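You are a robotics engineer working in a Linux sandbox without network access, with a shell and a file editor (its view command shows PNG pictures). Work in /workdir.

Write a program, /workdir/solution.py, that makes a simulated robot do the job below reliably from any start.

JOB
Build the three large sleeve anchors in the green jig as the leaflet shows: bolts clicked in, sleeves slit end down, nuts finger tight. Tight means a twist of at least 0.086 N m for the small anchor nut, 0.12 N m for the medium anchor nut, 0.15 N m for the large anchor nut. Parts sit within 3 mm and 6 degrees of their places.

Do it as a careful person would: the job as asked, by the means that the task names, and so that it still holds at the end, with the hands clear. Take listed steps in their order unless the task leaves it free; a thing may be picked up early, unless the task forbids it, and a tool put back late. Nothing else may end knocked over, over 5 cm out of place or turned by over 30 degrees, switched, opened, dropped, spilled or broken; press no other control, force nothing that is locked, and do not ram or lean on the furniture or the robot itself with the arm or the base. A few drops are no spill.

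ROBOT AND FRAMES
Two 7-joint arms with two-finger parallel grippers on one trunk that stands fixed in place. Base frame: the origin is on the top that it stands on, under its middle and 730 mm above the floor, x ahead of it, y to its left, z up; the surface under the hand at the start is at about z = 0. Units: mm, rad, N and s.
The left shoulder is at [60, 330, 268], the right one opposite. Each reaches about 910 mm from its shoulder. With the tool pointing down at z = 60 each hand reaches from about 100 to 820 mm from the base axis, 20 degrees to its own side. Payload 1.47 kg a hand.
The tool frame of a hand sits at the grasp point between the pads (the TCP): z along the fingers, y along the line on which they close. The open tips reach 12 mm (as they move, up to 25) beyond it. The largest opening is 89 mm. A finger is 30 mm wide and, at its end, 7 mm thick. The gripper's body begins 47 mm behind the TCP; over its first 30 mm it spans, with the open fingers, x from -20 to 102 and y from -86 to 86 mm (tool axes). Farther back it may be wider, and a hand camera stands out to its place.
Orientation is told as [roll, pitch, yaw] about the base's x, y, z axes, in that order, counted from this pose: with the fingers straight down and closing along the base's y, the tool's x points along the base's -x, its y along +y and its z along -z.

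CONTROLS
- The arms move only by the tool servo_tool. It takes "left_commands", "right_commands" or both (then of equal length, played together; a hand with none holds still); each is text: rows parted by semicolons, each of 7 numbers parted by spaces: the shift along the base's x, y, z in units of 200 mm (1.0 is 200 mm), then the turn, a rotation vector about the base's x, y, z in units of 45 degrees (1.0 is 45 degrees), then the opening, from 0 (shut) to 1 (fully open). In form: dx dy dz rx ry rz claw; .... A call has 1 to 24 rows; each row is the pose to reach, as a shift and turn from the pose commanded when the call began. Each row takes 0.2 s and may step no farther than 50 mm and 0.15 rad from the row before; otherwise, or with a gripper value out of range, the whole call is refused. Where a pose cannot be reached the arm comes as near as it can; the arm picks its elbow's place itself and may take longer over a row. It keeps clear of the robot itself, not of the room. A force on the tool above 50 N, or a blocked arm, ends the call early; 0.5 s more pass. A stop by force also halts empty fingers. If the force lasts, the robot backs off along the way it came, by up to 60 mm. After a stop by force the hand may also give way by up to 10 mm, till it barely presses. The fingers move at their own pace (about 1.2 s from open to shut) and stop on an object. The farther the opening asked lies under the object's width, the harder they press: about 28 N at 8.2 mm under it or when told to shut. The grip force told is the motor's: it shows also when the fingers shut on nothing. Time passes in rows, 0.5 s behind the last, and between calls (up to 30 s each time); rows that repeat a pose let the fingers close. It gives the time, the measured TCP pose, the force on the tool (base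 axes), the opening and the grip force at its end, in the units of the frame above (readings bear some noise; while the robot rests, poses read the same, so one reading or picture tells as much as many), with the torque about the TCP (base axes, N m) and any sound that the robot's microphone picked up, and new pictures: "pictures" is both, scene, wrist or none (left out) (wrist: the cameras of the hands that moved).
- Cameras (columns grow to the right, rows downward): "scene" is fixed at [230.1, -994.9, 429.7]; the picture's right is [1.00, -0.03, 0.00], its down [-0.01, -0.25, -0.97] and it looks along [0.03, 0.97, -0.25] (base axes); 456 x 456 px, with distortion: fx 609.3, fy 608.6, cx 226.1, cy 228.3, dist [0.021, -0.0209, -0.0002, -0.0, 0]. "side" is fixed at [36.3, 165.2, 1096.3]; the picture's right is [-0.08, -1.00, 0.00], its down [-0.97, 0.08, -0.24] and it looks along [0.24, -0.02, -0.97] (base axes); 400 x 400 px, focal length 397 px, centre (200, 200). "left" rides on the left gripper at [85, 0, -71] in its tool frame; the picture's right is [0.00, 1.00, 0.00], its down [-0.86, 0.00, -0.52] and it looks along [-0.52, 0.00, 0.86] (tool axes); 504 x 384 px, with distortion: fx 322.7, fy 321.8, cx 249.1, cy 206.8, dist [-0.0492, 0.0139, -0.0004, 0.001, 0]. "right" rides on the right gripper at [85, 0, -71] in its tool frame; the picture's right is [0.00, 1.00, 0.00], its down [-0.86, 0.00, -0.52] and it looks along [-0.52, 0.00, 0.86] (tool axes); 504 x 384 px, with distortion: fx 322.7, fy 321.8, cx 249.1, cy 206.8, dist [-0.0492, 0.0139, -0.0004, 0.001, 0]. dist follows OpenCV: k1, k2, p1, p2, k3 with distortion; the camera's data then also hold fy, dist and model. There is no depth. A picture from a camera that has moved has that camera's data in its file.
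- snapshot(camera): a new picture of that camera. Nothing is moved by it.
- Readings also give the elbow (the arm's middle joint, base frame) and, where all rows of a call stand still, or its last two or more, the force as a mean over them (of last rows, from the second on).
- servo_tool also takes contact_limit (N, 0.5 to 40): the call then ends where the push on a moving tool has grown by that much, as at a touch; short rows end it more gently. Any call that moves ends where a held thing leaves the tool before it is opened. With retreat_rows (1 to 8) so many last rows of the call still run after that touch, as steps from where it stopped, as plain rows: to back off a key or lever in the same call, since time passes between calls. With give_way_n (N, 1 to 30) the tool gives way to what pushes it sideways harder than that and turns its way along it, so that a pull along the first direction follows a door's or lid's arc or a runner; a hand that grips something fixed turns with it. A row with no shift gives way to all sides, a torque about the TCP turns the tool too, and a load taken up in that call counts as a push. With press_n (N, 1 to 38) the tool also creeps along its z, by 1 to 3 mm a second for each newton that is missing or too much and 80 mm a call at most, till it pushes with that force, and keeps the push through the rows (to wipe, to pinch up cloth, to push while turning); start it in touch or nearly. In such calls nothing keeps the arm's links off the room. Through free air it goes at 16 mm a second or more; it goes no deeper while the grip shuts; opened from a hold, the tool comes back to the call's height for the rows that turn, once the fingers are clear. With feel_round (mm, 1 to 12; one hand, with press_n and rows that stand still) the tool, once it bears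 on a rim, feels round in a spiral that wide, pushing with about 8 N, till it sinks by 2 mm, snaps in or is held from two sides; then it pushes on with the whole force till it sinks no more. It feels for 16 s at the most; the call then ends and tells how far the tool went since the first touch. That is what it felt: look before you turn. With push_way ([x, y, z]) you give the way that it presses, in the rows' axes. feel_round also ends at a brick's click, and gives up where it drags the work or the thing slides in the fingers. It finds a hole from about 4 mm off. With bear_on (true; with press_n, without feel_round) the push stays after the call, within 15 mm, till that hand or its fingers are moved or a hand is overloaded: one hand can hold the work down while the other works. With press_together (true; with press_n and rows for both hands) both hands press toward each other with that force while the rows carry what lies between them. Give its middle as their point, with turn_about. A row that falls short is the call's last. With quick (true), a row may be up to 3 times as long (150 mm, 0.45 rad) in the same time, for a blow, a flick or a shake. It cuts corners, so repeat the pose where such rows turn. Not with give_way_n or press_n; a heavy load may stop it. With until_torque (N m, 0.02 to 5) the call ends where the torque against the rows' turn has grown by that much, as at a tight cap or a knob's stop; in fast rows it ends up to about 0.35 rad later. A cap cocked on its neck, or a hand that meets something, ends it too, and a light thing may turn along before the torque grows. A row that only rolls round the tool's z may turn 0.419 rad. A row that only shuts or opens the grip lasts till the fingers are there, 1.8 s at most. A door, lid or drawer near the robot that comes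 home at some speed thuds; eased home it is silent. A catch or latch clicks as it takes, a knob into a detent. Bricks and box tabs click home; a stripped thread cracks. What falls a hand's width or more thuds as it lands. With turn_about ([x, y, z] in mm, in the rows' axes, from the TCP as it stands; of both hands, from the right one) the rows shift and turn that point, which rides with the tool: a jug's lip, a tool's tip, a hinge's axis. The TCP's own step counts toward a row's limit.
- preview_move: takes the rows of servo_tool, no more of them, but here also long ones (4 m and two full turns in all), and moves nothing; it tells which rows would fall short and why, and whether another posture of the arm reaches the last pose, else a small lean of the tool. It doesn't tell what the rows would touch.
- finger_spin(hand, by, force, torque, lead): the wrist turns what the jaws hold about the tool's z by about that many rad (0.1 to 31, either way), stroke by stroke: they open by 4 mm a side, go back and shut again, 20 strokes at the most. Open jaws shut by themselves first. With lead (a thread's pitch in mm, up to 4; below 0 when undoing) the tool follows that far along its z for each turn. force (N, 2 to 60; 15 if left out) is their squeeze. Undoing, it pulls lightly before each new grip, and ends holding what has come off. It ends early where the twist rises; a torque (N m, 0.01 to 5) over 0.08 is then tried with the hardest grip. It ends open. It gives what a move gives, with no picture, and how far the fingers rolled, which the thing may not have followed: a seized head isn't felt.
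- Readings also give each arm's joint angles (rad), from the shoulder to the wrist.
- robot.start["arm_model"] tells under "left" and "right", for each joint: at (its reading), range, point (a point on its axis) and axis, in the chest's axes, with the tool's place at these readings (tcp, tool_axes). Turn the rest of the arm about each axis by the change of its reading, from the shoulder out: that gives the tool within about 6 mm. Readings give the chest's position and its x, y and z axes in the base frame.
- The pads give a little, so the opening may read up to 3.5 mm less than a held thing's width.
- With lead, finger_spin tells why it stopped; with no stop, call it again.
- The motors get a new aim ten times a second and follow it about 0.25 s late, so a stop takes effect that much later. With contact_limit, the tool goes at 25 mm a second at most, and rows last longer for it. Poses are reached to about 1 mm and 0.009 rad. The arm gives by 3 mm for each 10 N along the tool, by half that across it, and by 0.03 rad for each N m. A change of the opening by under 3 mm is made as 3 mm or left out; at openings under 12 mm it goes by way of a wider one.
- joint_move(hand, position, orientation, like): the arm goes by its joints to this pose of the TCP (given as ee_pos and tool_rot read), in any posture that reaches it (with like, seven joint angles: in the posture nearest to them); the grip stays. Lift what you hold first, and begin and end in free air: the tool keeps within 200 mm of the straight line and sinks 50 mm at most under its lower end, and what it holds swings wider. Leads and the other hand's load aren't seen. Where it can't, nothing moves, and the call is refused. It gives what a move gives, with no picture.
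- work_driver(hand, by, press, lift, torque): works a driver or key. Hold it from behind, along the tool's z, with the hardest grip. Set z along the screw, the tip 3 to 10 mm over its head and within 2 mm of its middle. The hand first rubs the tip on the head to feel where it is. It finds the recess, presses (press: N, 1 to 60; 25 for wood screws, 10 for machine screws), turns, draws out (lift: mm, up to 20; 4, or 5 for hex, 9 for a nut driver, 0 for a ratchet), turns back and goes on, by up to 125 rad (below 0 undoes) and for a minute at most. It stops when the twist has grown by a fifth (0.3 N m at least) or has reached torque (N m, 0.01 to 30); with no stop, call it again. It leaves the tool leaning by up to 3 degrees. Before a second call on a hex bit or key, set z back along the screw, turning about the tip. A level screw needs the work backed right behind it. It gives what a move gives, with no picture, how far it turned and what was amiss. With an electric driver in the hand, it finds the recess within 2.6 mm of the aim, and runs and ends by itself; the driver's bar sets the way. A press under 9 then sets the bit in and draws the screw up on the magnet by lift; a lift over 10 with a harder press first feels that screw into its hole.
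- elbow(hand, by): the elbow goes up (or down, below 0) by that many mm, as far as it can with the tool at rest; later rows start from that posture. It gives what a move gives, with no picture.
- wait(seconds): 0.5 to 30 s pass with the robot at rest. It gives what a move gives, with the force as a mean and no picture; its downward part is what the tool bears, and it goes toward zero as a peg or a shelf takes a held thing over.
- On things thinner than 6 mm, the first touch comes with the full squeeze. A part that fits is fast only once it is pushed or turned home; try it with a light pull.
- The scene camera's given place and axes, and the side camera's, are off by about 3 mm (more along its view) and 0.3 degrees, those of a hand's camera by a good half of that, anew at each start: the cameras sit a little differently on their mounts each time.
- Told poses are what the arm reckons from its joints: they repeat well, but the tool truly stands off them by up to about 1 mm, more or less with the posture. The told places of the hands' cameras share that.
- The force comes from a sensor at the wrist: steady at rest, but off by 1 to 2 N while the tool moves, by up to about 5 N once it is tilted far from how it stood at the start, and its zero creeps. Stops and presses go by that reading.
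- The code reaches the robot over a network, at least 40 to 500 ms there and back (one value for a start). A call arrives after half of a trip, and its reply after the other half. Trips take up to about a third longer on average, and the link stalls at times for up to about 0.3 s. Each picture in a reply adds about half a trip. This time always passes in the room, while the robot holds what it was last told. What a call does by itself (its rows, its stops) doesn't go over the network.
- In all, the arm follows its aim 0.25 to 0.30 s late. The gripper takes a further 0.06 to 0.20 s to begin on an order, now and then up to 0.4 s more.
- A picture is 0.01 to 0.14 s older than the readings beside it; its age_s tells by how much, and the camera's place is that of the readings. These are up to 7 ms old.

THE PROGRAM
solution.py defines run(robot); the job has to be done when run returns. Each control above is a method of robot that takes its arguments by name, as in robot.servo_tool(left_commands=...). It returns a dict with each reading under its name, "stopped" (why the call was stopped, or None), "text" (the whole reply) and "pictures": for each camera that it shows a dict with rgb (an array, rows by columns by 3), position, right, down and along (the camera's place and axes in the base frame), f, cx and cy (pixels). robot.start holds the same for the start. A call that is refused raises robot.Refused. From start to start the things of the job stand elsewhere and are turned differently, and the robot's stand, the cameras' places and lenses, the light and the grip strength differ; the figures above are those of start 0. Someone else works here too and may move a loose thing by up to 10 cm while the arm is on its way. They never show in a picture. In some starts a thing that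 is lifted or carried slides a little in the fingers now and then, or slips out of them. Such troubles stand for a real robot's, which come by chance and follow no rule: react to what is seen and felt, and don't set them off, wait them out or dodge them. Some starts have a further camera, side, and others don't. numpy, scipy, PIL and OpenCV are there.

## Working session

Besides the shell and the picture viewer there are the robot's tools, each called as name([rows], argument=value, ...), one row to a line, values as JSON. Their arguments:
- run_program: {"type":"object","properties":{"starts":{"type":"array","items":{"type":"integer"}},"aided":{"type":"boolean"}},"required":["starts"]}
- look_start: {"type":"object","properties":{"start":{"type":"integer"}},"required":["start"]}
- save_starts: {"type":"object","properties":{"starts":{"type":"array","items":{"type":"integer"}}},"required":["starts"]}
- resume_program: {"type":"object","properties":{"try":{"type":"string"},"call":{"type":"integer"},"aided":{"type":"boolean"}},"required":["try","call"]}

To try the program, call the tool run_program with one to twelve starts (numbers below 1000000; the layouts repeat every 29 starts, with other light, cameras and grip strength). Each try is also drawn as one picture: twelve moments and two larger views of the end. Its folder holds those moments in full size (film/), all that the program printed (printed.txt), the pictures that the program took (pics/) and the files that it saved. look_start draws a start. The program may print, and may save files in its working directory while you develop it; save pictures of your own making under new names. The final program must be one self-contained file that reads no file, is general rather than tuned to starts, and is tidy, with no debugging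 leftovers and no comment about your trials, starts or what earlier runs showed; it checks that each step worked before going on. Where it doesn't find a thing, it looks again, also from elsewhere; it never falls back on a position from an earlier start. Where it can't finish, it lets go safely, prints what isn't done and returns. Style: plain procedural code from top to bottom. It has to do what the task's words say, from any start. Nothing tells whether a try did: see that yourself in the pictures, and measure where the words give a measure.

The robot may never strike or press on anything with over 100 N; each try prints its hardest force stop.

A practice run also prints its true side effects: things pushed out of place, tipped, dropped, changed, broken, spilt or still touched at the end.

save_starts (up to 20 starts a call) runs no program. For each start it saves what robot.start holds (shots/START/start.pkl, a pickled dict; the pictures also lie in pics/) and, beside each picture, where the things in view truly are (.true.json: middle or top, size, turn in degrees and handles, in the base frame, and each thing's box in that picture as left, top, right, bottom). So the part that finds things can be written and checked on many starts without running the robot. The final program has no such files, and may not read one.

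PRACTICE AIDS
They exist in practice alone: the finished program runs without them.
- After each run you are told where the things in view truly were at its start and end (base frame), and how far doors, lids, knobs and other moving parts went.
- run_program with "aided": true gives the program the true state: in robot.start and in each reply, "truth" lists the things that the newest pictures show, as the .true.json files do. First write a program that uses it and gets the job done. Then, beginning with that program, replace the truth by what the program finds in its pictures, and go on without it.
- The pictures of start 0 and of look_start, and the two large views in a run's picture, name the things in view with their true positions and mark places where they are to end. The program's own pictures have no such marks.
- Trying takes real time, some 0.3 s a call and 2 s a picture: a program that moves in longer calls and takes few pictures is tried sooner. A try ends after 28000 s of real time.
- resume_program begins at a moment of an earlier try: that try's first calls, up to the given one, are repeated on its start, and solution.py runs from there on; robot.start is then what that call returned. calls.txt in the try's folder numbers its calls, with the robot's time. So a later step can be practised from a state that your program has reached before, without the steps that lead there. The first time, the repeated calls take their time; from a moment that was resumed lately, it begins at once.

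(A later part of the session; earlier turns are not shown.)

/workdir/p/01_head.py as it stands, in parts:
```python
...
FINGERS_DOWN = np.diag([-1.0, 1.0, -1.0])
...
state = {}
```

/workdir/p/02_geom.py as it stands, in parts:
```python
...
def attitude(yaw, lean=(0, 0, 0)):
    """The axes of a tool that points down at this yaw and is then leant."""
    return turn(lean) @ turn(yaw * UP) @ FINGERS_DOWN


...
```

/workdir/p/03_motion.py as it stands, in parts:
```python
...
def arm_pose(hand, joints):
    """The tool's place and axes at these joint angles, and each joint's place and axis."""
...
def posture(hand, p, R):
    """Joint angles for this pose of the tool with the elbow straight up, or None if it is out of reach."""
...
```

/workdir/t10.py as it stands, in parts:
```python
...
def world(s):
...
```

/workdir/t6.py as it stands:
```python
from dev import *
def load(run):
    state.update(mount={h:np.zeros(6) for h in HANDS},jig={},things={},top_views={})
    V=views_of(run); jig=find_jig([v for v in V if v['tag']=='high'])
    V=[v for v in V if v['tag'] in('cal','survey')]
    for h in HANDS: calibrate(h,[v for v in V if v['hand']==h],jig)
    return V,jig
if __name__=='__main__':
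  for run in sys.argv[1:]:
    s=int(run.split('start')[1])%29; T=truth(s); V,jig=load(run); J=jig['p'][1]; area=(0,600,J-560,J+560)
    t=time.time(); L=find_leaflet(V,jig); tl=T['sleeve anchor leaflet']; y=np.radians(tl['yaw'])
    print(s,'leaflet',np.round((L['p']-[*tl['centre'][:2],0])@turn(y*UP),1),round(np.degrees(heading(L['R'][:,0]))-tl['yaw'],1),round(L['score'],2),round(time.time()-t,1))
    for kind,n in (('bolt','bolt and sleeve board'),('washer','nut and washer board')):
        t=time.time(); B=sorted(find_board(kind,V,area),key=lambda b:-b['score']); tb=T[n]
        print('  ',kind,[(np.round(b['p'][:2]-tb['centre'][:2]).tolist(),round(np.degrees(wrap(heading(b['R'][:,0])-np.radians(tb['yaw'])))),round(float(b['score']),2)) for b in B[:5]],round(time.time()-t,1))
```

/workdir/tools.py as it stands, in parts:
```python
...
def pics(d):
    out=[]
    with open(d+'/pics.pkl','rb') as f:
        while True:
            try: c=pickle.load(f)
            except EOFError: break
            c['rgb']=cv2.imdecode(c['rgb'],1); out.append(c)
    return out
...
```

```bash
cd /workdir && cat p/04_vision.py p/06_survey.py
```

```text
# ---------------------------------------------------------------- pictures

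def edge_field(rgb, blur):
    """Per pixel: how clearly an edge of brightness or colour runs there, as a vector at twice its normal's angle."""
    red, green, blue = cv2.split(np.log(rgb.astype(np.float32) + 20))
    image = cv2.GaussianBlur(cv2.merge([(red + green + blue) / 3, 2.5 * (red - blue), 2.5 * (green - (red + blue) / 2)]), (0, 0), blur)
    gx, gy = cv2.Sobel(image, -1, 1, 0), cv2.Sobel(image, -1, 0, 1)
    xx, yy, xy = (cv2.transform(a * b, np.ones((1, 3))) for a, b in ((gx, gx), (gy, gy), (gx, gy)))
    energy = xx + yy
    scale = (energy + cv2.GaussianBlur(energy, (0, 0), 2 * blur + 1)) / 2 + 0.008 / blur ** 2
    return np.dstack([(xx - yy) / scale, 2 * xy / scale])


def project(view, points):
    local = (points - view["eye"]) @ view["axes"].T
    return view["centre"] + view["focal"] * local[..., :2] / np.maximum(local[..., 2:], 1.0)


def pick(image, pixels):
    """The image's values at these pixels; 0 outside it."""
    pixels = np.clip(pixels, -10, 2000).astype(np.float32)
    return cv2.remap(image, pixels.reshape(-1, pixels.shape[-2], 2), None, cv2.INTER_LINEAR)


def apply_mount(view, mount):
    """Set where the camera stood, given the error of its mount (shift and turn, camera axes)."""
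    view["eye"] = view["told_eye"] + mount[:3] @ view["told_axes"]
    view["axes"] = turn(mount[3:]) @ view["told_axes"]
    return view


def make_view(picture, hand, tool, opening):
    focal = np.array([picture["f"], picture.get("fy", picture["f"])])
    centre = np.array([picture["cx"], picture["cy"]])
    lens = np.array([[focal[0], 0, centre[0]], [0, focal[1], centre[1]], [0, 0, 1]])
    size = picture["rgb"].shape[1::-1]
    maps = cv2.initUndistortRectifyMap(lens, np.array(picture.get("dist", np.zeros(5)), float), None, lens, size, cv2.CV_32FC1)
    view = {"hand": hand, "tool": tool, "focal": focal, "centre": centre, "told_eye": np.array(picture["position"], float),
            "told_axes": np.array([picture[key] for key in ("right", "down", "along")], float),
            "rgb": cv2.remap(picture["rgb"], *maps, cv2.INTER_CUBIC, borderMode=cv2.BORDER_REPLICATE)}
    apply_mount(view, state["mount"][hand])
    fingers = np.zeros(size[::-1], np.uint8)
    for _, corners, z0, z1 in finger_boxes(opening):
        points = tool[0] + np.array([[*corner, z] for corner in corners for z in (z0, z1)]) @ tool[1].T
        cv2.fillConvexPoly(fingers, cv2.convexHull(project(view, points).astype(np.int32)), 1)
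    free = cv2.remap(np.ones(size[::-1], np.uint8), *maps, cv2.INTER_NEAREST) > fingers
    view["free"] = cv2.erode(free.astype(np.float32), np.ones((7, 7)), borderValue=0)
    view["rest"] = np.ones_like(view["free"])
    view["edges"] = [edge_field(view["rgb"], blur) for blur in (2.0, 0.8)]
    return view


def look(hand):
    picture = state["robot"].snapshot(camera=hand)["pictures"][hand]
    return make_view(picture, hand, tool_pose(hand), opening_of(hand))


def only(view, rest):
    """The view with its edges rubbed out where rest is 0."""
    return dict(view, rest=rest, edges=[field * rest[..., None] for field in view["edges"]])


def near_green(view):
    red, green, blue = cv2.split(cv2.blur(view["rgb"], (3, 3)) / np.median(view["rgb"], (0, 1)))
    plate = cv2.erode((green > 1.25 * red) * (green > 1.1 * blue) * np.float32(1), np.ones((2, 2)))
    return only(view, cv2.dilate(cv2.morphologyEx(plate, cv2.MORPH_CLOSE, np.ones((45, 45))), np.ones((11, 11))))


def without(view, things):
    """The view with the edges of these known things rubbed out."""
    rest = np.ones_like(view["free"])
    for thing in things:
        for solid in thing["shape"]:
            points, directions = outline(dict(thing, shape=[solid]), view["eye"])
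            if len(points) == 0 or ((points - view["eye"]) @ view["axes"][2]).min() < 20:
                continue
            if "kind" in thing or solid[0] == "round":
                cv2.fillConvexPoly(rest, cv2.convexHull(project(view, points).astype(np.int32)), 0)
            else:
                ends = project(view, np.stack([points - 5 * directions, points + 5 * directions], 1))
                cv2.polylines(rest, list(np.round(ends).astype(np.int32)), False, 0)
    return only(view, cv2.erode(rest, np.ones((4, 4))))


def match(thing, views, moves, fine=True, masked=True):
    """How well a thing's outline meets the views' edges after each move (shift, turn about its middle)."""
    pivot = middle(thing)
    turns = turn(moves[:, 3:])
    total, count, full = np.zeros(len(moves)), np.zeros(len(moves)), 1
    for view in views:
        points, directions = outline(thing, view["eye"])
        moved = (points - pivot) @ turns.transpose(0, 2, 1) + (pivot + moves[:, None, :3])
        pixels = project(view, moved)
        along = project(view, moved + directions @ turns.transpose(0, 2, 1)) - pixels
        u, v = along[..., 0], along[..., 1]
        field = pick(view["edges"][fine], pixels)
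        seen = pick(view["free"], pixels) if masked else np.ones_like(u)
        total += (seen * (field[..., 0] * (v * v - u * u) - 2 * field[..., 1] * u * v) / (u * u + v * v + 1e-9)).sum(1)
        count += seen.sum(1)
        full = len(points)
    return total / np.maximum(count, 0.7 * full)


def moved_by(thing, move):
    pivot, R = middle(thing), turn(move[3:])
    return dict(thing, p=pivot + move[:3] + R @ (thing["p"] - pivot), R=R @ thing["R"])


def best_shift(thing, views, reach):
    """The thing at the best of all places within this reach on the level."""
    steps = np.arange(-reach, reach + 0.1, 1.0)
    moves = np.array([[x, y, 0, 0, 0, 0] for x in steps for y in steps])
    return moved_by(thing, moves[match(thing, views, moves).argmax()])


def showing(views, point, most=6, radius=0.0):
    """The nearest views that show a point, or some of a level circle round it."""
    ring = point + radius * np.array([level(angle) for angle in range(6)])
    clear = [view for view in views if pick(view["free"], project(view, ring)).mean() > 0.4]
    return sorted(clear, key=lambda view: np.linalg.norm(view["eye"] - point))[:most]


def fit(thing, views, freedoms, rounds=12, masked=True):
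    """Move a thing within its freedoms (rows of likely shift and turn) till its outline matches best."""
    freedoms = np.array([row for row in freedoms if np.any(row)])
    random = np.random.default_rng(0)
    spread, offset = np.eye(len(freedoms)), np.zeros(len(freedoms))
    for step in range(rounds):
        tries = random.standard_normal((40 * len(freedoms), len(freedoms))) @ spread.T
        scores = match(thing, views, tries @ freedoms, step >= rounds // 4, masked)
        best = tries[np.argsort(0.004 * ((offset + tries) ** 2).sum(1) - scores)[:len(tries) // 8]]
        thing = moved_by(thing, best.mean(0) @ freedoms)
        offset += best.mean(0)
        scatter = 0.7 * np.cov(best.T) + 0.15 * np.outer(best.mean(0), best.mean(0)) + 0.15 * spread @ spread.T
        spread = np.linalg.cholesky(scatter)
    return dict(thing, score=match(thing, views, np.zeros((1, 6)), True, masked)[0])


# ---------------------------------------------------------------- looking round

def look_from(hand, p, yaw):
    """A view from a pose with the fingers down, in a list; none if the hand cannot get there."""
    for change in (0, 0.3, -0.3):
        if usable_posture(hand, p, attitude(yaw + change)) is not None:
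            take_turn(hand)
            return [look(hand)] if travel(hand, p, attitude(yaw + change)) else []
    return []


def locate_jig():
    """Lift both hands clear of the bench, then look down from either side till the jig shows."""
    views = []
    for hand in HANDS:
        state["opening"][hand] = FULL_OPENING
        p = tool_pose(hand)[0]
        go_straight(hand, p + max(400 - p[2], 0) * UP)
    for x, y, slant in ((310, 330, 0), (330, 250, 0.5), (330, 150, -0.5)):
        for hand in HANDS:
            views += look_from(hand, np.array([x, SIDE[hand] * y, 420.0]), slant - SIDE[hand] * np.pi / 2)
        jig = find_jig(views)
        if jig["score"] > 0.45:
            return jig
    raise RuntimeError("the jig is not to be seen")


def learn_camera(hand, jig):
    """Look at the jig from four sides, which shows how this hand's camera sits."""
    spot = min((jig["p"] + shift * jig["R"][:, 1] for shift in range(-200, 201, 10)),
               key=lambda p: np.linalg.norm(p - jig["p"]) + 10 * max(np.hypot(*(p - SHOULDER[hand])[:2]) - 610, 0))
    outward = heading(spot - SHOULDER[hand])
    views = []
    for roll, z in ((2.35, 165), (0.8, 200), (-0.8, 165), (-2.35, 200)):
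        views += look_from(hand, spot + z * UP, outward + np.pi + roll)
    return views


def sweep_bench(hand, jig, x, z, shift, slant):
    """Views along this hand's side of the bench, looking one way and then the other."""
    stations = [y for y in jig["p"][1] + shift + np.arange(-420, 421, 140) if (y >= 0) == (hand == "left")]
    stations = stations[::SIDE[hand]]
    views = []
    for yaw, places in ((-np.pi / 2, stations), (np.pi / 2, stations[::-1])):
        for y in places:
            views += look_from(hand, np.array([x, y, z]), yaw + slant)
    return views


def begin(robot):
    state.clear()
    state.update(robot=robot, reply=robot.start, arms=robot.start["arm_model"], chest=np.array(robot.start["chest position"]),
                 opening={}, mount={hand: np.zeros(6) for hand in HANDS}, jig={}, things={}, built=set(),
                 room=room_round(600), active=None, held=None, surveys=0, failed=[], clicked=False)
```

```bash
cd /workdir && cat p/05_search.py; cat ev.py lg.sh cl.sh t10.py t11.py dev.py; nproc; ls runs | tail -15
```

```text
# ---------------------------------------------------------------- finding things

def top_view(views, area, z, grain):
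    """The edges of all views, laid on the level plane at height z. Edges at that height add up."""
    x, y = np.meshgrid(np.arange(area[0], area[1], grain), np.arange(area[2], area[3], grain))
    points = np.dstack([x, y, np.full_like(x, z)]).astype(np.float32)
    total, weights = np.zeros((*x.shape, 2), np.float32), np.full(x.shape, 1e-3, np.float32)
    for view in views:
        rough = points[::8, ::8]
        rows, columns = np.nonzero(pick(view["free"], project(view, rough)) * (abs(rough - view["eye"]).max(-1) < 700))
        if len(rows):
            window = np.s_[max(rows.min() - 1, 0) * 8:rows.max() * 8 + 8, max(columns.min() - 1, 0) * 8:columns.max() * 8 + 8]
            pixels = project(view, points[window])
            weight = pick(view["free"], pixels) * (300 / np.linalg.norm(points[window] - view["eye"], axis=-1)) ** 3
            total[window] += (weight * pick(view["rest"], pixels))[..., None] * edge_field(pick(view["rgb"], pixels), 1.0)
            weights[window] += weight
    return total / (weights + 0.2)[..., None]


def candidates(rests, views, area, grain, most, planes):
    """The likeliest places in an area for a thing in one of these rests (a thing at the origin, its edges' height)."""
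    found = []
    for thing, z in rests:
        key = 2.0 * round(z / 2)
        if key not in planes:
            planes[key] = top_view(views, area, key, grain)
        points, directions = outline(thing, np.array([0.0, 0.0, 1e5]))
        near = abs(points[:, 2] - z) < 3 + 0.3 * thing.get("width", 0)
        cells, normals = np.round(points[near, :2] / grain).astype(int), 2 * heading(directions[near].T) + np.pi
        half = abs(cells).max()
        scores = 0
        for channel, value in enumerate((np.cos(normals), np.sin(normals))):
            kernel = np.zeros((2 * half + 1, 2 * half + 1), np.float32)
            np.add.at(kernel, (cells[:, 1] + half, cells[:, 0] + half), value / near.sum())
            scores += cv2.filter2D(planes[key][..., channel], -1, kernel, borderType=cv2.BORDER_CONSTANT)
        rows, columns = np.nonzero((scores >= cv2.dilate(scores, np.ones((9, 9)))) & (scores > 0.1))
        for i in np.argsort(-scores[rows, columns])[:most]:
            shift = np.array([area[0] + columns[i] * grain, area[2] + rows[i] * grain, 0])
            found.append(dict(thing, p=thing["p"] + shift, score=scores[rows[i], columns[i]]))
    kept = []
    for thing in sorted(found, key=lambda thing: -thing["score"]):
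        if sum(np.linalg.norm(middle(thing) - middle(other)) < 12 for other in kept) < 2:
            kept.append(thing)
    return kept[:most]


def find_jig(views):
    views = [near_green(view) for view in views]
    rests = [(make_thing("jig", jig_shape(), yaw=np.radians(yaw)), SEAT_TOP) for yaw in range(-8, 9, 2)]
    guesses = candidates(rests, views, (150, 450, -450, 600), 2.0, 6, {})
    guesses += [dict(guess, R=turn(np.pi * UP) @ guess["R"]) for guess in guesses]
    fits = [fit(guess, views, np.diag([3, 3, 0, 0, 0, 0.02])) for guess in guesses]
    return max(fits, key=lambda jig: jig["score"], default={"score": 0.0})


def seat_place(jig, size):
    return jig["p"] + jig["R"] @ (0, SEAT_PLACE[size], 0)


def seat_sightings(views, jig):
    """Where in each view the seats show, if the jig lies about as given."""
    sightings = []
    for view in views:
        for size in SIZES:
            shape = [rod(0, 0, SEAT_WIDTH[size], PLATE_TOP - SEAT_TOP, 0)]
            seat = make_thing("seat", shape, seat_place(jig, size) + SEAT_TOP * UP)
            rim = seat["p"] + 24 * np.array([level(angle) for angle in np.arange(8) * np.pi / 4])
            if pick(view["free"], project(view, rim)).min() > 0.5 and np.linalg.norm(view["eye"] - seat["p"]) < 450:
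                seat = fit(best_shift(seat, [view], 12), [view], np.diag([1, 1, 0, 0, 0, 0]))
                if seat["score"] > 0.95:
                    sightings.append((jig, view, size, project(view, seat["p"])))
    return sightings


def calibrate(hand, views, jig):
    """Find the error of a camera's mount, and the jig as this arm reckons it, from views of the seats."""
    sightings = max((seat_sightings(views, way) for way in (jig, dict(jig, R=turn(np.pi * UP) @ jig["R"]))), key=len)
    if len(sightings) < 4:
        return False
    jig = sightings[0][0]

    def unpack(x):
        return x[:6] * (1, 1, 1, 1e-3, 1e-3, 1e-3), dict(jig, p=jig["p"] + x[6:9], R=turn(x[9] * 1e-3 * UP) @ jig["R"])

    def errors(x):
        mount, moved = unpack(x)
        misses = [project(apply_mount(view, mount), seat_place(moved, size) + SEAT_TOP * UP) - pixel
                  for _, view, size, pixel in sightings]
        return np.concatenate([np.ravel(misses) / 0.3, x / (2, 2, 3, 4, 4, 4, 20, 20, 0.7, 50)])

    state["mount"][hand], state["jig"][hand] = unpack(least_squares(errors, np.zeros(10), loss="soft_l1").x)
    for view in views:
        apply_mount(view, state["mount"][hand])
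    return True


def find_leaflet(views, jig):
    rests = [(leaflet_at((0, 0, 0), np.radians(yaw)), 0.0) for yaw in range(-120, -59, 2)]
    guesses = candidates(rests, views, (350, 620, jig["p"][1] - 500, jig["p"][1] + 500), 2.0, 4, {})
    fits = []
    for guess in guesses:
        along, back = guess["R"][:, 0], np.cross(UP, guess["R"][:, 0])
        slides = np.array([[*(along * u + back * v), 0, 0, 0] for u in range(-120, 121, 4) for v in range(-12, 13, 3)])
        guess = moved_by(guess, slides[match(guess, views, slides, fine=False).argmax()])
        fits.append(fit(guess, views, np.diag([3, 3, 0, 0, 0, 0.02])))
    return max(fits, key=lambda thing: thing["score"], default=None)


def find_board(kind, views, area):
    board = make_thing(f"{kind} board", board_shape(kind))
    rests = [(dict(board, R=turn(np.radians(yaw) * UP)), BOARD_TOP) for yaw in range(0, 180, 3)]
    guesses = candidates(rests, views, area, 2.0, 4, {})
    guesses += [dict(guess, R=turn(np.pi * UP) @ guess["R"]) for guess in guesses]
    return [fit(guess, showing(views, guess["p"], 6, 60), np.diag([2, 2, 0, 0, 0, 0.02])) for guess in guesses]


def with_axis(part, axis, centre, spin=0.0):
    """The part with its axis along this direction and its middle at this point."""
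    return dict(part, R=turn(swing_between(UP, axis)) @ turn(spin * UP), p=np.array(centre, float) - axis * part["height"] / 2)


def resting_ways(part, odd):
    """How a part may rest, each with the height of its clearest edges: upright, or else lying or propped on an edge."""
    width, height = part["width"], part["height"]
    spins = np.radians([0, 15, 30, 45]) if part["kind"] == "nut" else [0.0]
    if not odd:
        return [[(with_axis(part, UP, (0, 0, z + height / 2), spin), z + height) for spin in spins] for z in (0, BOARD_TOP)]
    if part["kind"] in ("nut", "washer"):
        z = height / 2 + 0.22 * width
        axes = [turn(0.45 * level(angle)) @ UP for angle in np.arange(8) * np.pi / 4]
        return [[(with_axis(part, axis, (0, 0, z), spin), z + height / 2) for axis in axes for spin in spins[::2]]]
    return [[(with_axis(part, level(angle), (0, 0, z + width / 2)), z + width / 2) for angle in np.radians(range(0, 180, 8))]
            for z in (0, 12)]


def stored_part(kind, size, board):
    """Where a bolt or washer is kept on its board."""
    place = (ROW_PLACE[size] * ROW_STEP[kind], ROW_SIDE, BOARD_TOP if kind == "bolt" else 17.0)
    return dict(make_part(kind, size, board["p"] + board["R"] @ place), hidden_below=25.0 if kind == "bolt" else -1.0)


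def fit_upright(part, views, shift=2.0):
    views = showing(views, middle(part), 6, part["width"] / 2)
    return fit(part, views, np.diag([shift, shift, 0.3, 0, 0, 0.2 * (part["kind"] == "nut")]))


def fit_freely(part, views, shift=2.0, tilt=0.15):
    views = showing(views, middle(part), 6, part["width"] / 2)
    spin = [0, 0, 0, *part["R"][:, 2] * 0.2 * (part["kind"] == "nut")]
    tilts = [[0, 0, 0, *part["R"][:, k] * tilt * min(1, 30 / part["height"])] for k in (0, 1)]
    return fit(part, views, [*np.diag([shift, shift, shift, 0, 0, 0]), spin, *tilts], 16)


def fit_thoroughly(part, views):
    """Fit a part that rests in some odd way, from several first guesses round its pose."""
    guesses = [part]
    for k in (0, 1):
        for sign in (-1, 1):
            guesses.append(moved_by(part, np.append(np.zeros(3), sign * part["R"][:, k] * min(0.35, 12 / part["height"]))))
    if part["kind"] == "nut":
        guesses += [moved_by(guess, np.append(np.zeros(3), guess["R"][:, 2] * np.pi / 6)) for guess in guesses]
    if part["kind"] == "bolt":
        guesses += [moved_by(guess, np.append(np.zeros(3), guess["R"][:, 0] * np.pi)) for guess in guesses]
    best = max((fit_freely(guess, views, 3.0) for guess in guesses), key=lambda guess: guess["score"])
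    return fit_freely(best, views, 1.0, 0.07)


def could_be_there(part, others):
    """A part cannot share its place with another thing, nor lie under the leaflet."""
    core = part["p"] + np.outer(np.linspace(0.3, 0.9, 5), part["R"][:, 2] * part["height"])
    for other in others:
        if other["name"] == "leaflet":
            u, _, out = (core.mean(0) - other["p"]) @ other["R"]
            if abs(u) < 210 and out < 0:
                return False
        elif "hidden_below" not in part or "board" not in other["name"]:
            if distance_to(other, core).min() < (0.3 * part["width"] if "kind" in other else -1):
                return False
    return core[:, 2].min() > -2


def accept(fits, least):
    """Take the best fits as found, each part and each place once."""
    things = state["things"]
    for part in sorted(fits, key=lambda part: least[part["kind"]] - part["score"]):
        if part["name"] not in things and part["score"] > least[part["kind"]] and could_be_there(part, [stand(), *things.values()]):
            things[part["name"]] = part


def take_stock(views):
    """Find the boards and all parts that are not built in yet."""
    things, jig_y = state["things"], state["things"]["jig"]["p"][1]
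    area = (-80, 640, jig_y - 580, jig_y + 600)
    for kind, least in (("bolt", 0.5), ("washer", 0.72)):
        board = max(find_board(kind, views, area), key=lambda board: board["score"], default={"score": 0.0})
        if board["score"] > least:
            things[board["name"]] = board
    loose = [make_part(kind, size) for kind in KINDS for size in SIZES if f"{size} {kind}" not in state["built"]]
    for part in loose:
        things.pop(part["name"], None)
    accept([fit_upright(stored_part(part["kind"], part["size"], things[part["kind"] + " board"]), views, 1.0)
            for part in loose if part["kind"] + " board" in things], {"bolt": 0.35, "washer": 0.6})
    for odd, least in ((False, SURE), (True, LIKELY)):
        unexplained, planes, fits = [without(view, things.values()) for view in views], {}, []
        for part in loose:
            if part["name"] not in things:
                ways = resting_ways(part, False) + (resting_ways(part, True) if odd else [])
                guesses = [guess for rests in ways for guess in candidates(rests, unexplained, area, 1.5, 4, planes)]
                tried = [(fit_freely if odd else fit_upright)(guess, unexplained) for guess in guesses]
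                tried = sorted((guess for guess in tried if could_be_there(guess, [stand(), *things.values()])), key=lambda guess: -guess["score"])
                fits += [fit_thoroughly(guess, unexplained) for guess in tried[:3]] if odd else tried
        accept(fits, least)


# condensed view of runs' logs
import sys,re,glob
for d in sorted(sum((glob.glob(f'/workdir/runs/{a}*') for a in sys.argv[1:]),[]),key=lambda d:(d.split('_')[0],int(d.split('start')[1]))):
    out=[]; last=None
    for l in open(d+'/log.txt'):
        w=l.split()
        if not w: continue
        if w[0]=='==':
            n=w[1][0]+w[2][0]; out.append(' |'+n if n!=last else '+'); last=n
        elif w[0]=='stock':
            n=len(re.findall(r'(bolt|sleeve|washer|nut):',l)); out.append(f'S{n}')
        elif 'LOST' in l: out.append(' LOST')
        elif w[0] in('NO','MISSED','caught','binds','Traceback'): out.append(' '+w[0])
        elif l.startswith('set down'): out.append(' down')
        elif w[0]=='hold':
            m=re.search(r'\[(.*?), (.*?)\] (\S+) (\S+)',l)
            if float(m[4])>float(m[3])+0.12: out.append(f' slid({m[1]},{m[2]})')
        elif w[0]=='push':
            out.append(f" p{float(w[2]):.0f}{'*' if w[1]=='True' else ''}")
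        elif w[0]=='sits':
            if float(w[-1])<0.55: out.append(' sits'+w[-1])
        elif w[0]=='TRAVEL': out.append(' TF')
        elif w[0]=='REFUSED': out.append(' REF')
        elif w[0]=='END': out.append(' END%d'%l.count("',"))
        if 'left the tool' in l: out.append(' SLIP')
        m=re.search(r'limit at (\d+)',l)
        if m: out.append(f' !{m[1]}N')
    print(d.split('/')[-1],''.join(out))
# summary of a run's log
grep -E "^(hold|refit|sits|==|nut|spun|caught|felt|binds|push|top|NO|MISS|set down|END|Trace|  TRAVEL|  REFUSED|stock)|limit at|left the tool|heard" $1/log.txt | sed -E 's/np.float64|array//g; s/^stock.*/stock/; s/  +/ /g; s/ \(the readings are from after the stop\)//; s/stopped in row [0-9]+ \((left|right) hand\)//' | cut -c1-${2:-170}
sed -E "s/servo_ (.) \{'contact_limit': ([0-9.]+)\}/s\1 \2/; s/ \(the readings are from after the stop\)//; s/stopped in row [0-9]+ \((left|right) hand\)//; s/ t [0-9.]+ / /; s/ T \[[^]]*\]//; s/np.float..|array//g; s/, /,/g; s/  +/ /g"
from t6 import *
def note(*a): print(*a)
JY={0:220,1:320,2:-80,3:-30,4:320,5:220,6:220,7:120,8:220,9:-80,10:20,11:20,12:20,13:-80,14:-80,15:320,16:320,17:220,18:20,19:20,20:20,21:-30,22:170,23:20,24:-80,25:70,26:-80,27:320,28:-30}
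def world(s):
    T=truth(s); st=start(s)
    state.update(arms=st['arm_model'],chest=np.array(st['chest position']),room=room_round(JY[s]),active=None,failed=[],held=None,built=set())
    th={'jig':make_thing('jig',jig_shape(),(290,JY[s],0))}
    L=T['sleeve anchor leaflet']; y=np.radians(L['yaw']); th['leaflet']=leaflet_at(np.array([*L['centre'][:2],0])+turn(y*UP)@[0,-76,0],y)
    for k,n in (('bolt','bolt and sleeve board'),('washer','nut and washer board')):
        th[k+' board']=make_thing(k+' board',board_shape(k),[*T[n]['centre'][:2],0],np.radians(T[n]['yaw']))
    for k in KINDS:
        for z in SIZES:
            p=true_part(T,k,z); t=T[f'{z} {NAMES[k]}']
            if p['tilt']>60: p=with_axis(p,level(np.radians(t['yaw'])),p['c'])
            elif p['tilt']: p=with_axis(p,turn(level(1.0)*np.radians(p['tilt']))@UP,p['c'])
            th[p['name']]=p
    state['things']=th; state['jig']={h:th['jig'] for h in HANDS}
    return th
if __name__=='__main__':
  for s in map(int,sys.argv[1:]):
    th=world(s); txt=str(s); t0=time.time()
    for k in KINDS:
        for z in SIZES:
            p=th[f'{z} {k}']; g=choose_grip(p,HANDS)
            if g is None: txt+=f' {z[0]}{k[0]}:NONE'
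            else:
                h,P,R=g; state['active']=h; held=squared_up(in_frame(p,P,R)); pitch=angle_between(held['R'][:,2],-UP)
                state['held']=held; del th[p['name']]; goal=final_place(k,z,h)
                pose=best_pose(placings(h,goal),hand_points(held['width']+SPARE),60,['jig']+[f'{z} {o}' for o in KINDS])
                txt+=' '+h[0].upper()+(f'[{z[0]}{k[0]} p{pitch:.2f} l{angle_between(R[:,2],-UP):.2f} x{middle(held)[0]:.0f} z{middle(held)[2]:.0f}]' if pitch>0.01 else '')+('' if pose else '!')
            th[p['name']]=final_place(k,z,'left')
    print(txt,'%.0fs'%(time.time()-t0),flush=True)
from dev import *
def vs(run):
    out=[]
    for c in pics(run):
        state['mount'][c['hand']]=c['mount']; v=make_view(c,c['hand'],c['pose'],c['width']); v['tag']=c['tag']; v['width']=c['width']; out.append(v)
    return out
import glob,sys,os,pickle,time
from tools import *
for f in sorted(glob.glob('/workdir/p/0*.py')): exec(compile(open(f).read(),f,'exec'))
state['mount']={h:np.zeros(6) for h in HANDS}
def views_of(run,tag=None):
    out=[]
    for c in pics(run):
        if c['hand'] in HANDS and (tag is None or c['tag']==tag):
            v=make_view(c,c['hand'],c['pose'],c['width']); v['tag']=c['tag']; v['truth']=c.get('truth'); out.append(v)
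    return out
NAMES={'bolt':'cone bolt','sleeve':'slit sleeve','washer':'anchor washer','nut':'anchor nut'}
def true_part(T,kind,size):
    t=T[f'{size} {NAMES[kind]}']; p=make_part(kind,size,[*t['centre'][:2],t['foot_top_z'][0]],np.radians(t['yaw'])); p['tilt']=t['tilt']; p['c']=np.array(t['centre']); return p
def draw(v,things,at=None,half=40,sc=5,col=(0,255,255)):
    im=v['rgb']; o=np.zeros(2)
    if at is not None:
        o=np.round(project(v,np.array(at,float)))-half
        im=cv2.warpAffine(im,np.array([[1,0,-o[0]],[0,1,-o[1]]]),(2*half,2*half))
    im=cv2.resize(im,None,fx=sc,fy=sc,interpolation=cv2.INTER_CUBIC)
    for t in things:
        for q in (project(v,outline(t,v['eye'])[0])-o+0.5)*sc-0.5:
            if abs(q).max()<1e4: cv2.circle(im,(int(round(q[0])),int(round(q[1]))),1,col,-1)
    return im[::-1,::-1].copy()
2
014_start8
015_start13
016_start0
016_start13
016_start3
017_start13
017_start15
017_start18
017_start19
017_start2
017_start20
017_start25
017_start6
017_start7
017_start8
```

```bash
cd /workdir && python3 ev.py 017; sh lg.sh runs/017_start19 220 | head -80; ls runs/017_start19; cat runs/017_start19/printed.txt | head
```

```text
017_start2 S12 |lb p25 p30* |mb p24* |sb p24* |ls |ms |ss down+ |lw caught |mw |sw |ln |sn |mn down slid(3.5,-2.1)+ END11
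017_start6 S12 |lb p20* |mb p12* |sb p16* |ls |ss |ms down+ down+ |lw |mw |sw |ln |mn |sn END11
017_start7 S12 |lb p26* |mb p20* |sb p16* |ls |ms |ss |lw |mw |sw |ln down+ |mn |sn NO+S12++ NO+S12++ NO+S12++ NO END10
017_start8 S12 |lb caught p21* |mb caught p15* |sb caught p18* |ls |ss |ms down+ down+ |lw |mw caught |sw |ln |sn down+ |mn REF TF REF TF REF TF REF TF REF TF REF TF REF TF down+ END11
017_start13 S12 |lb p25 p26* |mb p17* |sb caught p20* |ms |ss |ls REF TF down+ |lw |mw caught |sw |ln down+ |sn |mn down+ slid(1.5,-1.1) END11
017_start15 S12 |lb caught p18* |mb p21* |sb p16* |ls |ss |ms REF TF down+ |lw |mw |sw caught |ln |mn down+ |sn down+ END11
017_start18 S12 |lb p19* |mb p22 p25* |sb p27* |ls |ms |ss down+ REF TF REF TF REF TF REF TF REF TF down+ |lw |mw |sw |ln |mn |sn END11
017_start19 S12 |lb caught p13 p27* |mb p16* |sb p19* |ls |ms |ss LOST+S12++ MISSED+ MISSED+ MISSED+ MISSED+ MISSED+ MISSED+ MISSED END4
017_start20 S12 |lb caught p13* |mb p20* |sb caught p18* |ls |ms |ss |lw |mw |sw |ln LOST+S12+ |sn |mn MISSED+ MISSED+ MISSED+ MISSED+ MISSED+ MISSED+ down slid(4.5,2.4)+ NO+S12+ END11
017_start25 S12 |lb caught p20* |mb p16* |sb p17* |ls |ms |ss |lw |mw |sw |ln down+ |mn |sn LOST+S12+ END11
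stock
== large bolt
refit large bolt [362.04, 323.14, 8.8] [361.04, 323.51, 8.79] 1.0 0.87
hold large bolt [0.0, 1.5] 0.85 0.85 
caught [-0.27, -0.15, -2.51]
felt [1.83, -1.55, -16.11]
push False 12.9 -5.3
sits large bolt [0.03, -0.07, 0.44] 0.81
top [0.2, -0.74, 1.16]
 #99 servo_ l {'contact_limit': 30.0} t 224.3 [290.4, -65.7, 158.2] [0.0, -0.002, 2.096] F [-0.1, 0.5, 27.8] T [0.01, 0.0, -0.01] w 0.0 21.5 heard: snap
push True 27.0 -1.4
sits large bolt [-0.11, 0.3, -0.53] 0.75
== medium bolt
refit medium bolt [366.06, 378.64, 8.88] [365.73, 378.68, 8.48] 1.0 0.92
hold medium bolt [-0.5, -1.5] 0.81 0.82 
 #129 servo_ l {'contact_limit': 30.0} t 275.0 [290.2, 19.8, 111.2] [-0.002, -0.003, 2.093] F [-2.6, 3.6, 16.4] T [0.05, -0.02, -0.12] w 15.5 27.7 heard: snap
push True 16.3 -1.4
sits medium bolt [0.13, 0.06, 0.42] 0.77
== small bolt
refit small bolt [357.69, 268.87, 8.87] [357.65, 268.84, 8.54] 1.0 0.81
hold small bolt [-2.0, -0.5] 0.52 0.58 
 #160 servo_ l {'contact_limit': 30.0} t 326.2 [290.4, 104.8, 95.7] [0.003, 0.003, 2.362] F [-3.6, -0.5, 19.8] T [0.0, -0.1, -0.01] w 11.5 28.3 heard: snap
push True 19.2 -1.4
sits small bolt [0.31, -0.13, -0.34] 0.69
== large sleeve
refit large sleeve [144.03, -1.07, -0.07] [143.81, -0.78, -0.11] 1.0 1.09
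hold large sleeve [0.5, -0.3] 0.93 0.93 0.10999999940395355
sits large sleeve [0.97, -0.56, -0.07] 0.77
== medium sleeve
refit medium sleeve [377.95, 130.94, 0.01] [378.22, 130.68, -0.1] 1.0 1.02
hold medium sleeve [0.5, 5.5] 0.76 0.76 -0.029999999329447746
sits medium sleeve [-0.42, -0.07, 1.34] 0.75
== small sleeve
refit small sleeve [188.29, 258.45, 8.03] LOST
== small sleeve
stock
== small sleeve
refit small sleeve [169.76, 313.31, 8.81] [168.94, 313.02, 8.53] -0.0 0.9
== small sleeve
refit small sleeve [168.94, 313.02, 8.53] [169.28, 313.95, 8.23] -0.02 1.05
MISSED [-0.31, -0.59, 13.65] 30.5
== small sleeve
refit small sleeve [169.28, 313.95, 8.23] [169.35, 314.3, 8.34] -0.02 1.06
MISSED [-0.64, -0.63, 15.16] 30.5
== small sleeve
refit small sleeve [169.35, 314.3, 8.34] [169.09, 314.02, 8.21] -0.01 1.05
MISSED [0.31, -0.04, 14.86] 30.5
== small sleeve
refit small sleeve [169.09, 314.02, 8.21] [169.35, 314.02, 8.36] -0.01 1.05
MISSED [0.38, -0.25, 13.72] 30.5
== small sleeve
refit small sleeve [169.35, 314.02, 8.36] [168.98, 313.61, 7.94] -0.03 1.06
MISSED [-0.13, 0.22, 15.49] 30.5
== small sleeve
refit small sleeve [168.98, 313.61, 7.94] [169.31, 313.53, 8.1] -0.03 1.07
MISSED [0.33, -0.18, 14.01] 30.5
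== small sleeve
refit small sleeve [169.31, 313.53, 8.1] [169.06, 313.84, 8.32] -0.02 1.07
MISSED [-0.18, -0.42, 16.56] 30.5
END ['large bolt', 'large sleeve', 'medium bolt', 'medium sleeve', 'small bolt']
calls.txt
film
film.png
log.txt
pics
pics.pkl
printed.txt
solution.py
Stopped: the small sleeve could not be put in its place. Not done: small sleeve, large washer, medium washer, small washer, large nut, medium nut, small nut
```

```bash
cd /workdir && grep -h -B3 -A2 REFUSED runs/017_start{8,13}/log.txt | sh cl.sh | cut -c1-420 | head -60
```

```text
 #439 sl 4.0 [166.4,18.4,37.5] [-0.349,0.485,1.506] F [-0.6,0.7,1.3] w 38.3 0.0
 #440 servo_ l [166.6,18.5,37.5] [-0.349,0.485,1.506] F [-0.3,0.5,1.0] w 24.1 28.0
 #441 servo_ l [166.1,18.5,97.5] [-0.349,0.485,1.506] F [-0.7,1.0,0.8] w 24.1 27.8
 REFUSED joint_move [390.0,210.5643578720027,161.1915250200142] it found no way there; nothing moved
 TRAVEL FAILED left [390.0,210.56,61.19] 1.57 [-0.0,0.0,0.0]
 REFUSED joint_move [390.0,228.7954128499028,161.1915250200142] it found no way there; nothing moved
 TRAVEL FAILED left [390.0,228.8,61.19] -1.57 [0.0,-0.0,0.0]
 REFUSED joint_move [385.44223625552496,227.57416373527886,161.1915250200142] it found no way there; nothing moved
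 TRAVEL FAILED left [385.44,227.57,61.19] -1.05 [0.0,0.0,-0.0]
 REFUSED joint_move [390.0,170.5643578720027,161.1915250200142] it found no way there; nothing moved
 TRAVEL FAILED left [390.0,170.56,61.19] 1.57 [-0.0,0.0,0.0]
 REFUSED joint_move [385.44223625552496,171.78560698662662,161.1915250200142] it found no way there; nothing moved
 TRAVEL FAILED left [385.44,171.79,61.19] 1.05 [-0.0,0.0,0.0]
 REFUSED joint_move [390.0,188.7954128499028,161.1915250200142] it found no way there; nothing moved
 TRAVEL FAILED left [390.0,188.8,61.19] -1.57 [0.0,-0.0,0.0]
 REFUSED joint_move [385.44223625552496,187.57416373527886,161.1915250200142] it found no way there; nothing moved
 TRAVEL FAILED left [385.44,187.57,61.19] -1.05 [0.0,0.0,-0.0]
 #449 joint_ l [174.4,111.7,61.4] [0.0,0.002,2.091] F [-0.5,0.4,0.7] w 24.1 27.3
--
 #232 servo_ l [337.4,189.0,33.1] [0.248,0.777,-0.059] F [-0.5,0.5,0.2] w 24.7 28.0
 #233 servo_ l [336.5,188.9,93.3] [0.246,0.777,-0.059] F [-0.3,0.2,-1.3] w 24.7 28.0
 #234 joint_ l [336.1,189.0,193.3] [0.246,0.777,-0.059] F [-0.2,0.2,-0.9] w 24.7 28.0
 REFUSED joint_move [170.0,-84.42377615082626,179.98539068376493] it found no way there; nothing moved
 TRAVEL FAILED left [170.0,-84.42,79.99] -1.57 [-0.78,0.0,0.0]
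 #236 joint_ l [160.7,-87.4,180.0] [-0.004,-0.782,-2.089] F [0.0,0.3,-1.1] w 24.7 28.2
```

```bash
cd /workdir && grep -B14 -A3 -m1 REFUSED runs/017_start8/log.txt | sh cl.sh | cut -c1-200; cat > t12.py <<'E'
from t10 import *
from t11 import vs
P=pics('runs/017_start8')
th=world(8)
for c in P[-12:]: print(c['tag'],c['hand'],np.round(c['pose'][0]),c['joints'])
print(state['arms']['left']['range'])
R0=Rotation.from_euler('xyz',[-0.349,0.485,1.506]).as_matrix()@FINGERS_DOWN
j0=posture('left',np.array([166.1,18.5,97.5]),R0); print(j0)
for p,y in (([390,210,161],1.57),([390,228,161],-1.57),([385,227,161],-1.05),([174,111,61],2.09)):
    j1=posture('left',np.array(p,float),attitude(y)); print(p,y,np.round(j1,2))
    a=np.array([166.1,18.5,97.5]); b=np.array(p,float)
    pts=np.array([arm_pose('left',j0+(j1-j0)*t)[0] for t in np.linspace(0,1,21)])
    u=(b-a)/np.linalg.norm(b-a); d=pts-a; off=np.linalg.norm(d-np.outer(np.clip(d@u,0,np.linalg.norm(b-a)),u),axis=1)
    print(off.max(),pts[:,2].min())
E
python3 t12.py
```

```text
 #430 joint_ l [174.5,14.9,184.9] [0.002,0.005,-1.901] F [-0.9,0.5,1.0] w 38.3 0.1
 #431 joint_ l [174.9,15.0,84.9] [0.0,0.002,-1.901] F [-0.7,0.5,0.5] w 38.3 0.0
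 pic 88 medium nut
 #433 joint_ l [165.4,18.7,125.6] [-0.379,0.517,1.497] F [-0.4,0.5,0.7] w 38.3 0.0
 #434 joint_ l [165.7,18.7,86.0] [-0.374,0.515,1.501] F [-0.4,0.6,1.1] w 38.3 0.1
 pic 89 medium nut
refit medium nut [176.97,11.64,7.34] [176.47,12.29,7.17] 0.83 1.06
grip left [166.26,18.51,37.24] 1.6 [-0.48,-0.33,0.0]
 #436 servo_ l [166.3,17.9,74.5] [-0.353,0.485,1.513] F [-0.7,0.8,0.6] w 38.3 0.0
 #437 sl 4.0 [166.5,18.8,52.1] [-0.349,0.485,1.506] F [-0.9,0.7,1.2] w 38.3 0.0
 #438 sl 4.0 [166.5,19.0,44.0] [-0.339,0.478,1.511] F [-0.8,0.3,1.1] w 38.3 0.1
 #439 sl 4.0 [166.4,18.4,37.5] [-0.349,0.485,1.506] F [-0.6,0.7,1.3] w 38.3 0.0
 #440 servo_ l [166.6,18.5,37.5] [-0.349,0.485,1.506] F [-0.3,0.5,1.0] w 24.1 28.0
 #441 servo_ l [166.1,18.5,97.5] [-0.349,0.485,1.506] F [-0.7,1.0,0.8] w 24.1 27.8
 REFUSED joint_move [390.0,210.5643578720027,161.1915250200142] it found no way there; nothing moved
 TRAVEL FAILED left [390.0,210.56,61.19] 1.57 [-0.0,0.0,0.0]
 REFUSED joint_move [390.0,228.7954128499028,161.1915250200142] it found no way there; nothing moved
 TRAVEL FAILED left [390.0,228.8,61.19] -1.57 [0.0,-0.0,0.0]
small nut left [410. 384.  59.] [-0.112, -0.045, -0.042, 2.66, -0.009, 0.525, -0.147]
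small nut left [254. 305. 161.] [0.124, -1.042, 0.003, 2.986, 0.003, 1.201, 0.124]
small nut left [290. 305. 181.] [0.639, -0.969, -0.485, 2.843, -0.417, 1.232, -2.159]
small nut left [290. 304. 164.] [0.096, -0.848, 0.012, 2.901, 0.014, 1.087, 0.846]
medium nut left [175.  15.  85.] [1.23, -0.185, -0.009, 2.707, -0.003, 0.621, 2.466]
medium nut left [166.  19.  86.] [1.112, -0.288, 0.009, 2.868, -2.164, 0.105, 1.717]
medium nut left [174. 112.  61.] [1.07, -0.45, 0.024, 3.021, 0.019, 0.569, 0.026]
medium nut left [170. 119.  73.] [1.105, -0.545, -0.021, 3.037, -0.016, 0.651, -2.829]
medium nut left [170. 119.  63.] [1.072, -0.496, 0.021, 3.046, 0.023, 0.592, 0.023]
medium nut left [259. 237. 177.] [0.429, -0.925, 0.01, 2.899, 0.007, 1.164, -0.091]
medium nut left [290. 220. 193.] [1.213, -0.967, -0.66, 2.744, -0.553, 1.293, -2.897]
medium nut left [290. 219. 179.] [0.428, -0.744, 0.023, 2.805, 0.014, 1.08, -0.019]
[[-3.05433, 3.05433], [-2.02458, 2.05949], [-3.05433, 3.05433], [-0.05236, 3.15905], [-3.05433, 3.05433], [-1.65806, 3.10669], [-3.05433, 3.05433]]
[ 1.05086085 -0.34438611  0.          2.90985326 -1.84666638  0.04428956
  1.33609211]
[390, 210, 161] 1.57 [ 0.35 -0.31  0.    2.56  0.    0.89 -1.22]
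85.11545214474427 97.42041024584731
[390, 228, 161] -1.57 [ 0.3  -0.33  0.    2.58  0.    0.89  1.87]
89.8388263668822 97.42041024584731
[385, 227, 161] -1.05 [ 0.31 -0.35  0.    2.6   0.    0.9   2.4 ]
89.8714234947749 97.42041024584731
[174, 111, 61] 2.09 [ 1.09 -0.44  0.    3.02  0.    0.57  0.04]
49.496937442632486 60.975183006027166
```

```bash
cd /workdir && awk '/== small sleeve/{n++} n>=1 && n<=4' runs/017_start19/log.txt | sh cl.sh | cut -c1-330 | grep -v "pic " | head -60; grep -n "sits medium sleeve" -B25 runs/017_start19/log.txt | sh cl.sh | cut -c1-150
```

```text
== small sleeve
 #219 joint_ l [460.4,330.3,718.0] [-0.003,1.002,3.136] F [-0.9,0.3,0.2] w 33.5 0.1
 #220 servo_ r [459.7,-329.7,718.0] [-0.004,0.999,3.142] F [0.7,0.8,-0.2] w 30.5 0.0
 #221 joint_ r [218.1,257.3,76.0] [0.0,0.002,-2.915] F [0.1,-0.3,-0.3] w 30.5 0.0
 #223 joint_ r [218.3,257.4,115.7] [0.0,0.002,-2.915] F [0.2,-0.5,-0.3] w 30.5 0.1
 #224 joint_ r [228.6,256.7,108.7] [0.005,0.824,-0.029] F [-1.4,-1.6,0.7] w 30.5 0.2
 #225 joint_ r [228.6,257.4,69.5] [0.007,0.824,-0.03] F [-1.2,-1.3,1.0] w 30.5 0.0
refit small sleeve [188.29,258.45,8.03] LOST
== small sleeve
 #227 joint_ r [260.1,-50.2,249.8] [0.002,0.0,-1.167] F [-0.1,-0.4,-0.1] w 30.5 0.1
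 #229 joint_ r [259.7,-190.8,249.6] [0.002,0.0,-1.167] F [0.1,-0.3,-0.3] w 30.5 0.0
 #231 joint_ r [260.1,-330.4,249.1] [0.002,0.0,-1.167] F [0.1,-0.5,-0.3] w 30.5 0.0
 #233 joint_ r [260.4,-330.4,249.6] [-0.003,-0.002,1.972] F [0.1,-0.4,-0.2] w 30.5 0.1
 #235 joint_ r [259.9,-189.8,250.0] [0.002,0.005,1.974] F [0.0,-0.4,-0.1] w 30.5 0.0
 #237 joint_ r [259.8,-51.2,249.8] [0.002,0.002,1.972] F [-0.1,-0.4,-0.2] w 30.5 0.0
 #239 joint_ r [460.7,-330.1,717.9] [-0.004,0.998,3.136] F [0.8,0.5,-0.4] w 30.5 0.2
 #240 joint_ l [259.8,89.5,249.6] [0.001,0.002,-1.173] F [-0.7,-0.3,0.2] w 33.5 0.1
 #242 joint_ l [260.1,229.8,250.0] [0.0,-0.002,-1.173] F [-0.5,-0.5,0.2] w 33.5 0.1
 #244 joint_ l [259.8,370.2,249.8] [0.0,-0.002,-1.175] F [-0.4,-0.3,0.1] w 33.5 0.0
 #246 joint_ l [259.5,509.8,249.4] [0.0,-0.002,-1.173] F [-0.5,-0.2,0.1] w 33.5 0.0
 #248 joint_ l [260.0,509.6,249.4] [0.0,0.004,1.972] F [-0.2,-0.4,0.1] w 33.5 0.0
 #250 joint_ l [259.8,369.9,250.2] [-0.002,0.002,1.974] F [-0.6,-0.3,-0.1] w 33.5 0.0
 #252 joint_ l [260.3,229.6,249.8] [-0.002,0.0,1.974] F [-0.2,0.1,0.2] w 33.5 0.1
 #254 joint_ l [260.0,89.5,250.0] [0.0,0.0,1.974] F [-0.3,-0.1,0.3] w 33.5 0.1
stock jig:0.77 leaflet:1.27 bolt board:0.83 washer board:1.16 large bolt:0.00 medium bolt:0.00 small bolt:0.00 large sleeve:0.00 medium sleeve:0.00 large washer:1.25 medium washer:1.12 small washer:1.07 large nut:0.97 medium nut:0.94 small nut:0.88 small sleeve:0.86
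== small sleeve
 #256 servo_ l [259.9,89.5,249.8] [0.0,0.002,1.974] F [-0.3,0.0,0.1] w 29.5 0.2
 #257 joint_ l [228.5,253.2,126.8] [-0.002,-0.002,2.075] F [-0.1,-0.3,0.4] w 29.5 0.1
 #259 joint_ l [185.7,341.0,74.7] [-0.215,-0.459,-1.848] F [-0.3,-0.5,0.1] w 29.5 0.0
refit small sleeve [169.76,313.31,8.81] [168.94,313.02,8.53] -0.0 0.9
== small sleeve
 #261 joint_ l [459.6,329.5,718.6] [0.0,0.997,3.14] F [-0.3,0.2,0.5] w 29.5 0.1
 #262 servo_ r [460.6,-330.1,718.0] [-0.004,0.998,3.136] F [0.5,0.7,-0.4] w 30.5 0.0
 #263 joint_ r [230.8,334.4,102.3] [0.0,-0.002,3.023] F [-0.1,-0.6,-0.3] w 30.5 0.0
 #265 joint_ r [183.9,338.0,70.0] [-0.194,-0.002,-1.951] F [-0.2,-0.8,0.3] w 30.5 0.0
refit small sleeve [168.94,313.02,8.53] [169.28,313.95,8.23] -0.02 1.05
grip right [184.31,339.69,31.05] -1.95 [0.05,0.18,-0.0]
 #267 servo_ r [184.8,340.7,60.9] [-0.192,-0.017,-1.951] F [-0.2,-1.0,0.0] w 30.5 0.1
 #268 sr 4.0 [184.1,338.8,45.9] [-0.192,-0.019,-1.944] F [-0.3,-0.9,0.3] w 30.5 0.0
 #269 sr 4.0 [184.0,339.1,44.7] [-0.192,-0.019,-1.944] F [-0.3,-0.8,0.2] w 30.5 0.1 right hand out of reach,approached as far as the arm can: row 4 (row 4: the arm would meet the robot's body; short by 4.0 mm and 0.0 rad)
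 #270 sr 4.0 [184.0,339.1,44.7] [-0.192,-0.019,-1.944] F [-0.2,-0.7,0.3] w 30.5 0.1 right hand out of reach,approached as far as the arm can: row 2 (row 2: the arm would meet the robot's body; short by 5.0 mm and 0.0 rad)
MISSED [-0.31,-0.59,13.65] 30.5
 #271 servo_ r [184.0,339.1,44.7] [-0.192,-0.019,-1.944] F [-0.1,-0.7,0.2] w 30.5 0.0
 #272 servo_ r [184.1,339.7,70.3] [-0.192,-0.021,-1.944] F [-0.4,-1.0,0.2] w 30.5 0.0
237-grip left [378.22,130.68,63.27] 2.62 [0.0,-0.0,0.0]
238- #198 servo_ l [377.8,130.8,109.8] [0.0,-0.002,2.625] F [-0.6,-0.3,0.2] w 34.0 0.1
239- #199 sl 4.0 [378.5,131.3,77.5] [-0.004,0.005,2.616] F [-0.8,-0.1,0.0] w 34.0 0.1
240- #200 sl 4.0 [378.1,130.6,70.4] [0.0,-0.003,2.616] F [-0.4,-0.2,0.0] w 34.0 0.2
241- #201 sl 4.0 [377.9,130.4,63.5] [0.0,-0.003,2.616] F [-0.8,0.1,0.5] w 34.0 0.1
242- #202 servo_ l [377.9,130.5,63.5] [0.007,0.0,2.616] F [-0.5,0.1,0.3] w 19.2 27.6
243- #203 servo_ l [377.4,131.2,124.0] [0.007,0.0,2.616] F [-0.5,-0.1,-0.3] w 19.2 27.5
244- #204 joint_ l [272.3,49.8,212.7] [0.0,-0.002,2.093] F [-0.2,-0.2,-0.4] w 19.2 28.4
245- pic 48 medium sleeve
246-hold medium sleeve [0.5,5.5] 0.76 0.76 -0.029999999329447746
247-aim [290.16,19.9,95.54] 2.09 [0.0,-0.0,0.0]
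248- #206 servo_ l [290.6,20.0,200.1] [0.0,0.005,2.094] F [-0.3,-0.3,-0.3] w 19.2 27.9
249- #207 sl 4.0 [290.6,20.0,195.0] [0.0,-0.007,2.094] F [-0.7,-0.3,-0.3] w 19.2 27.8
250- #208 sl 4.0 [290.2,20.5,189.7] [0.0,0.005,2.095] F [-0.5,-0.3,-0.4] w 19.2 28.3
251- #209 sl 4.0 [289.6,19.9,185.5] [0.0,0.003,2.095] F [-0.1,-0.2,-0.2] w 19.2 28.5
252- #210 sl 3.0 [289.7,20.0,174.7] [0.0,0.005,2.095] F [-0.7,0.0,-0.3] w 19.2 27.4
253- #211 sl 6.0 [290.0,19.7,105.3] [0.0,0.005,2.095] F [-0.5,0.1,-0.4] w 19.2 28.4
254- #212 sl 6.0 [289.4,20.0,99.3] [0.0,0.003,2.095] F [-0.4,0.1,-0.4] w 19.2 27.3
255- #213 sl 3.0 [289.7,19.9,95.8] [0.0,0.005,2.095] F [-0.3,-0.2,0.5] w 19.2 27.9 : touch
256-home 0.26
257- #214 servo_ l [289.7,19.9,95.7] [0.0,0.005,2.095] F [-0.3,-0.5,-0.1] w 33.5 0.0
258- #215 servo_ l [289.3,19.8,156.0] [0.0,0.005,2.095] F [-0.1,-0.1,-0.1] w 33.5 0.1
259- pic 49 medium sleeve
260- #217 joint_ l [290.2,19.8,178.8] [0.003,-0.002,-1.309] F [-0.4,-0.6,-0.3] w 33.5 0.0
261- pic 50 medium sleeve
262:sits medium sleeve [-0.42,-0.07,1.34] 0.75
```

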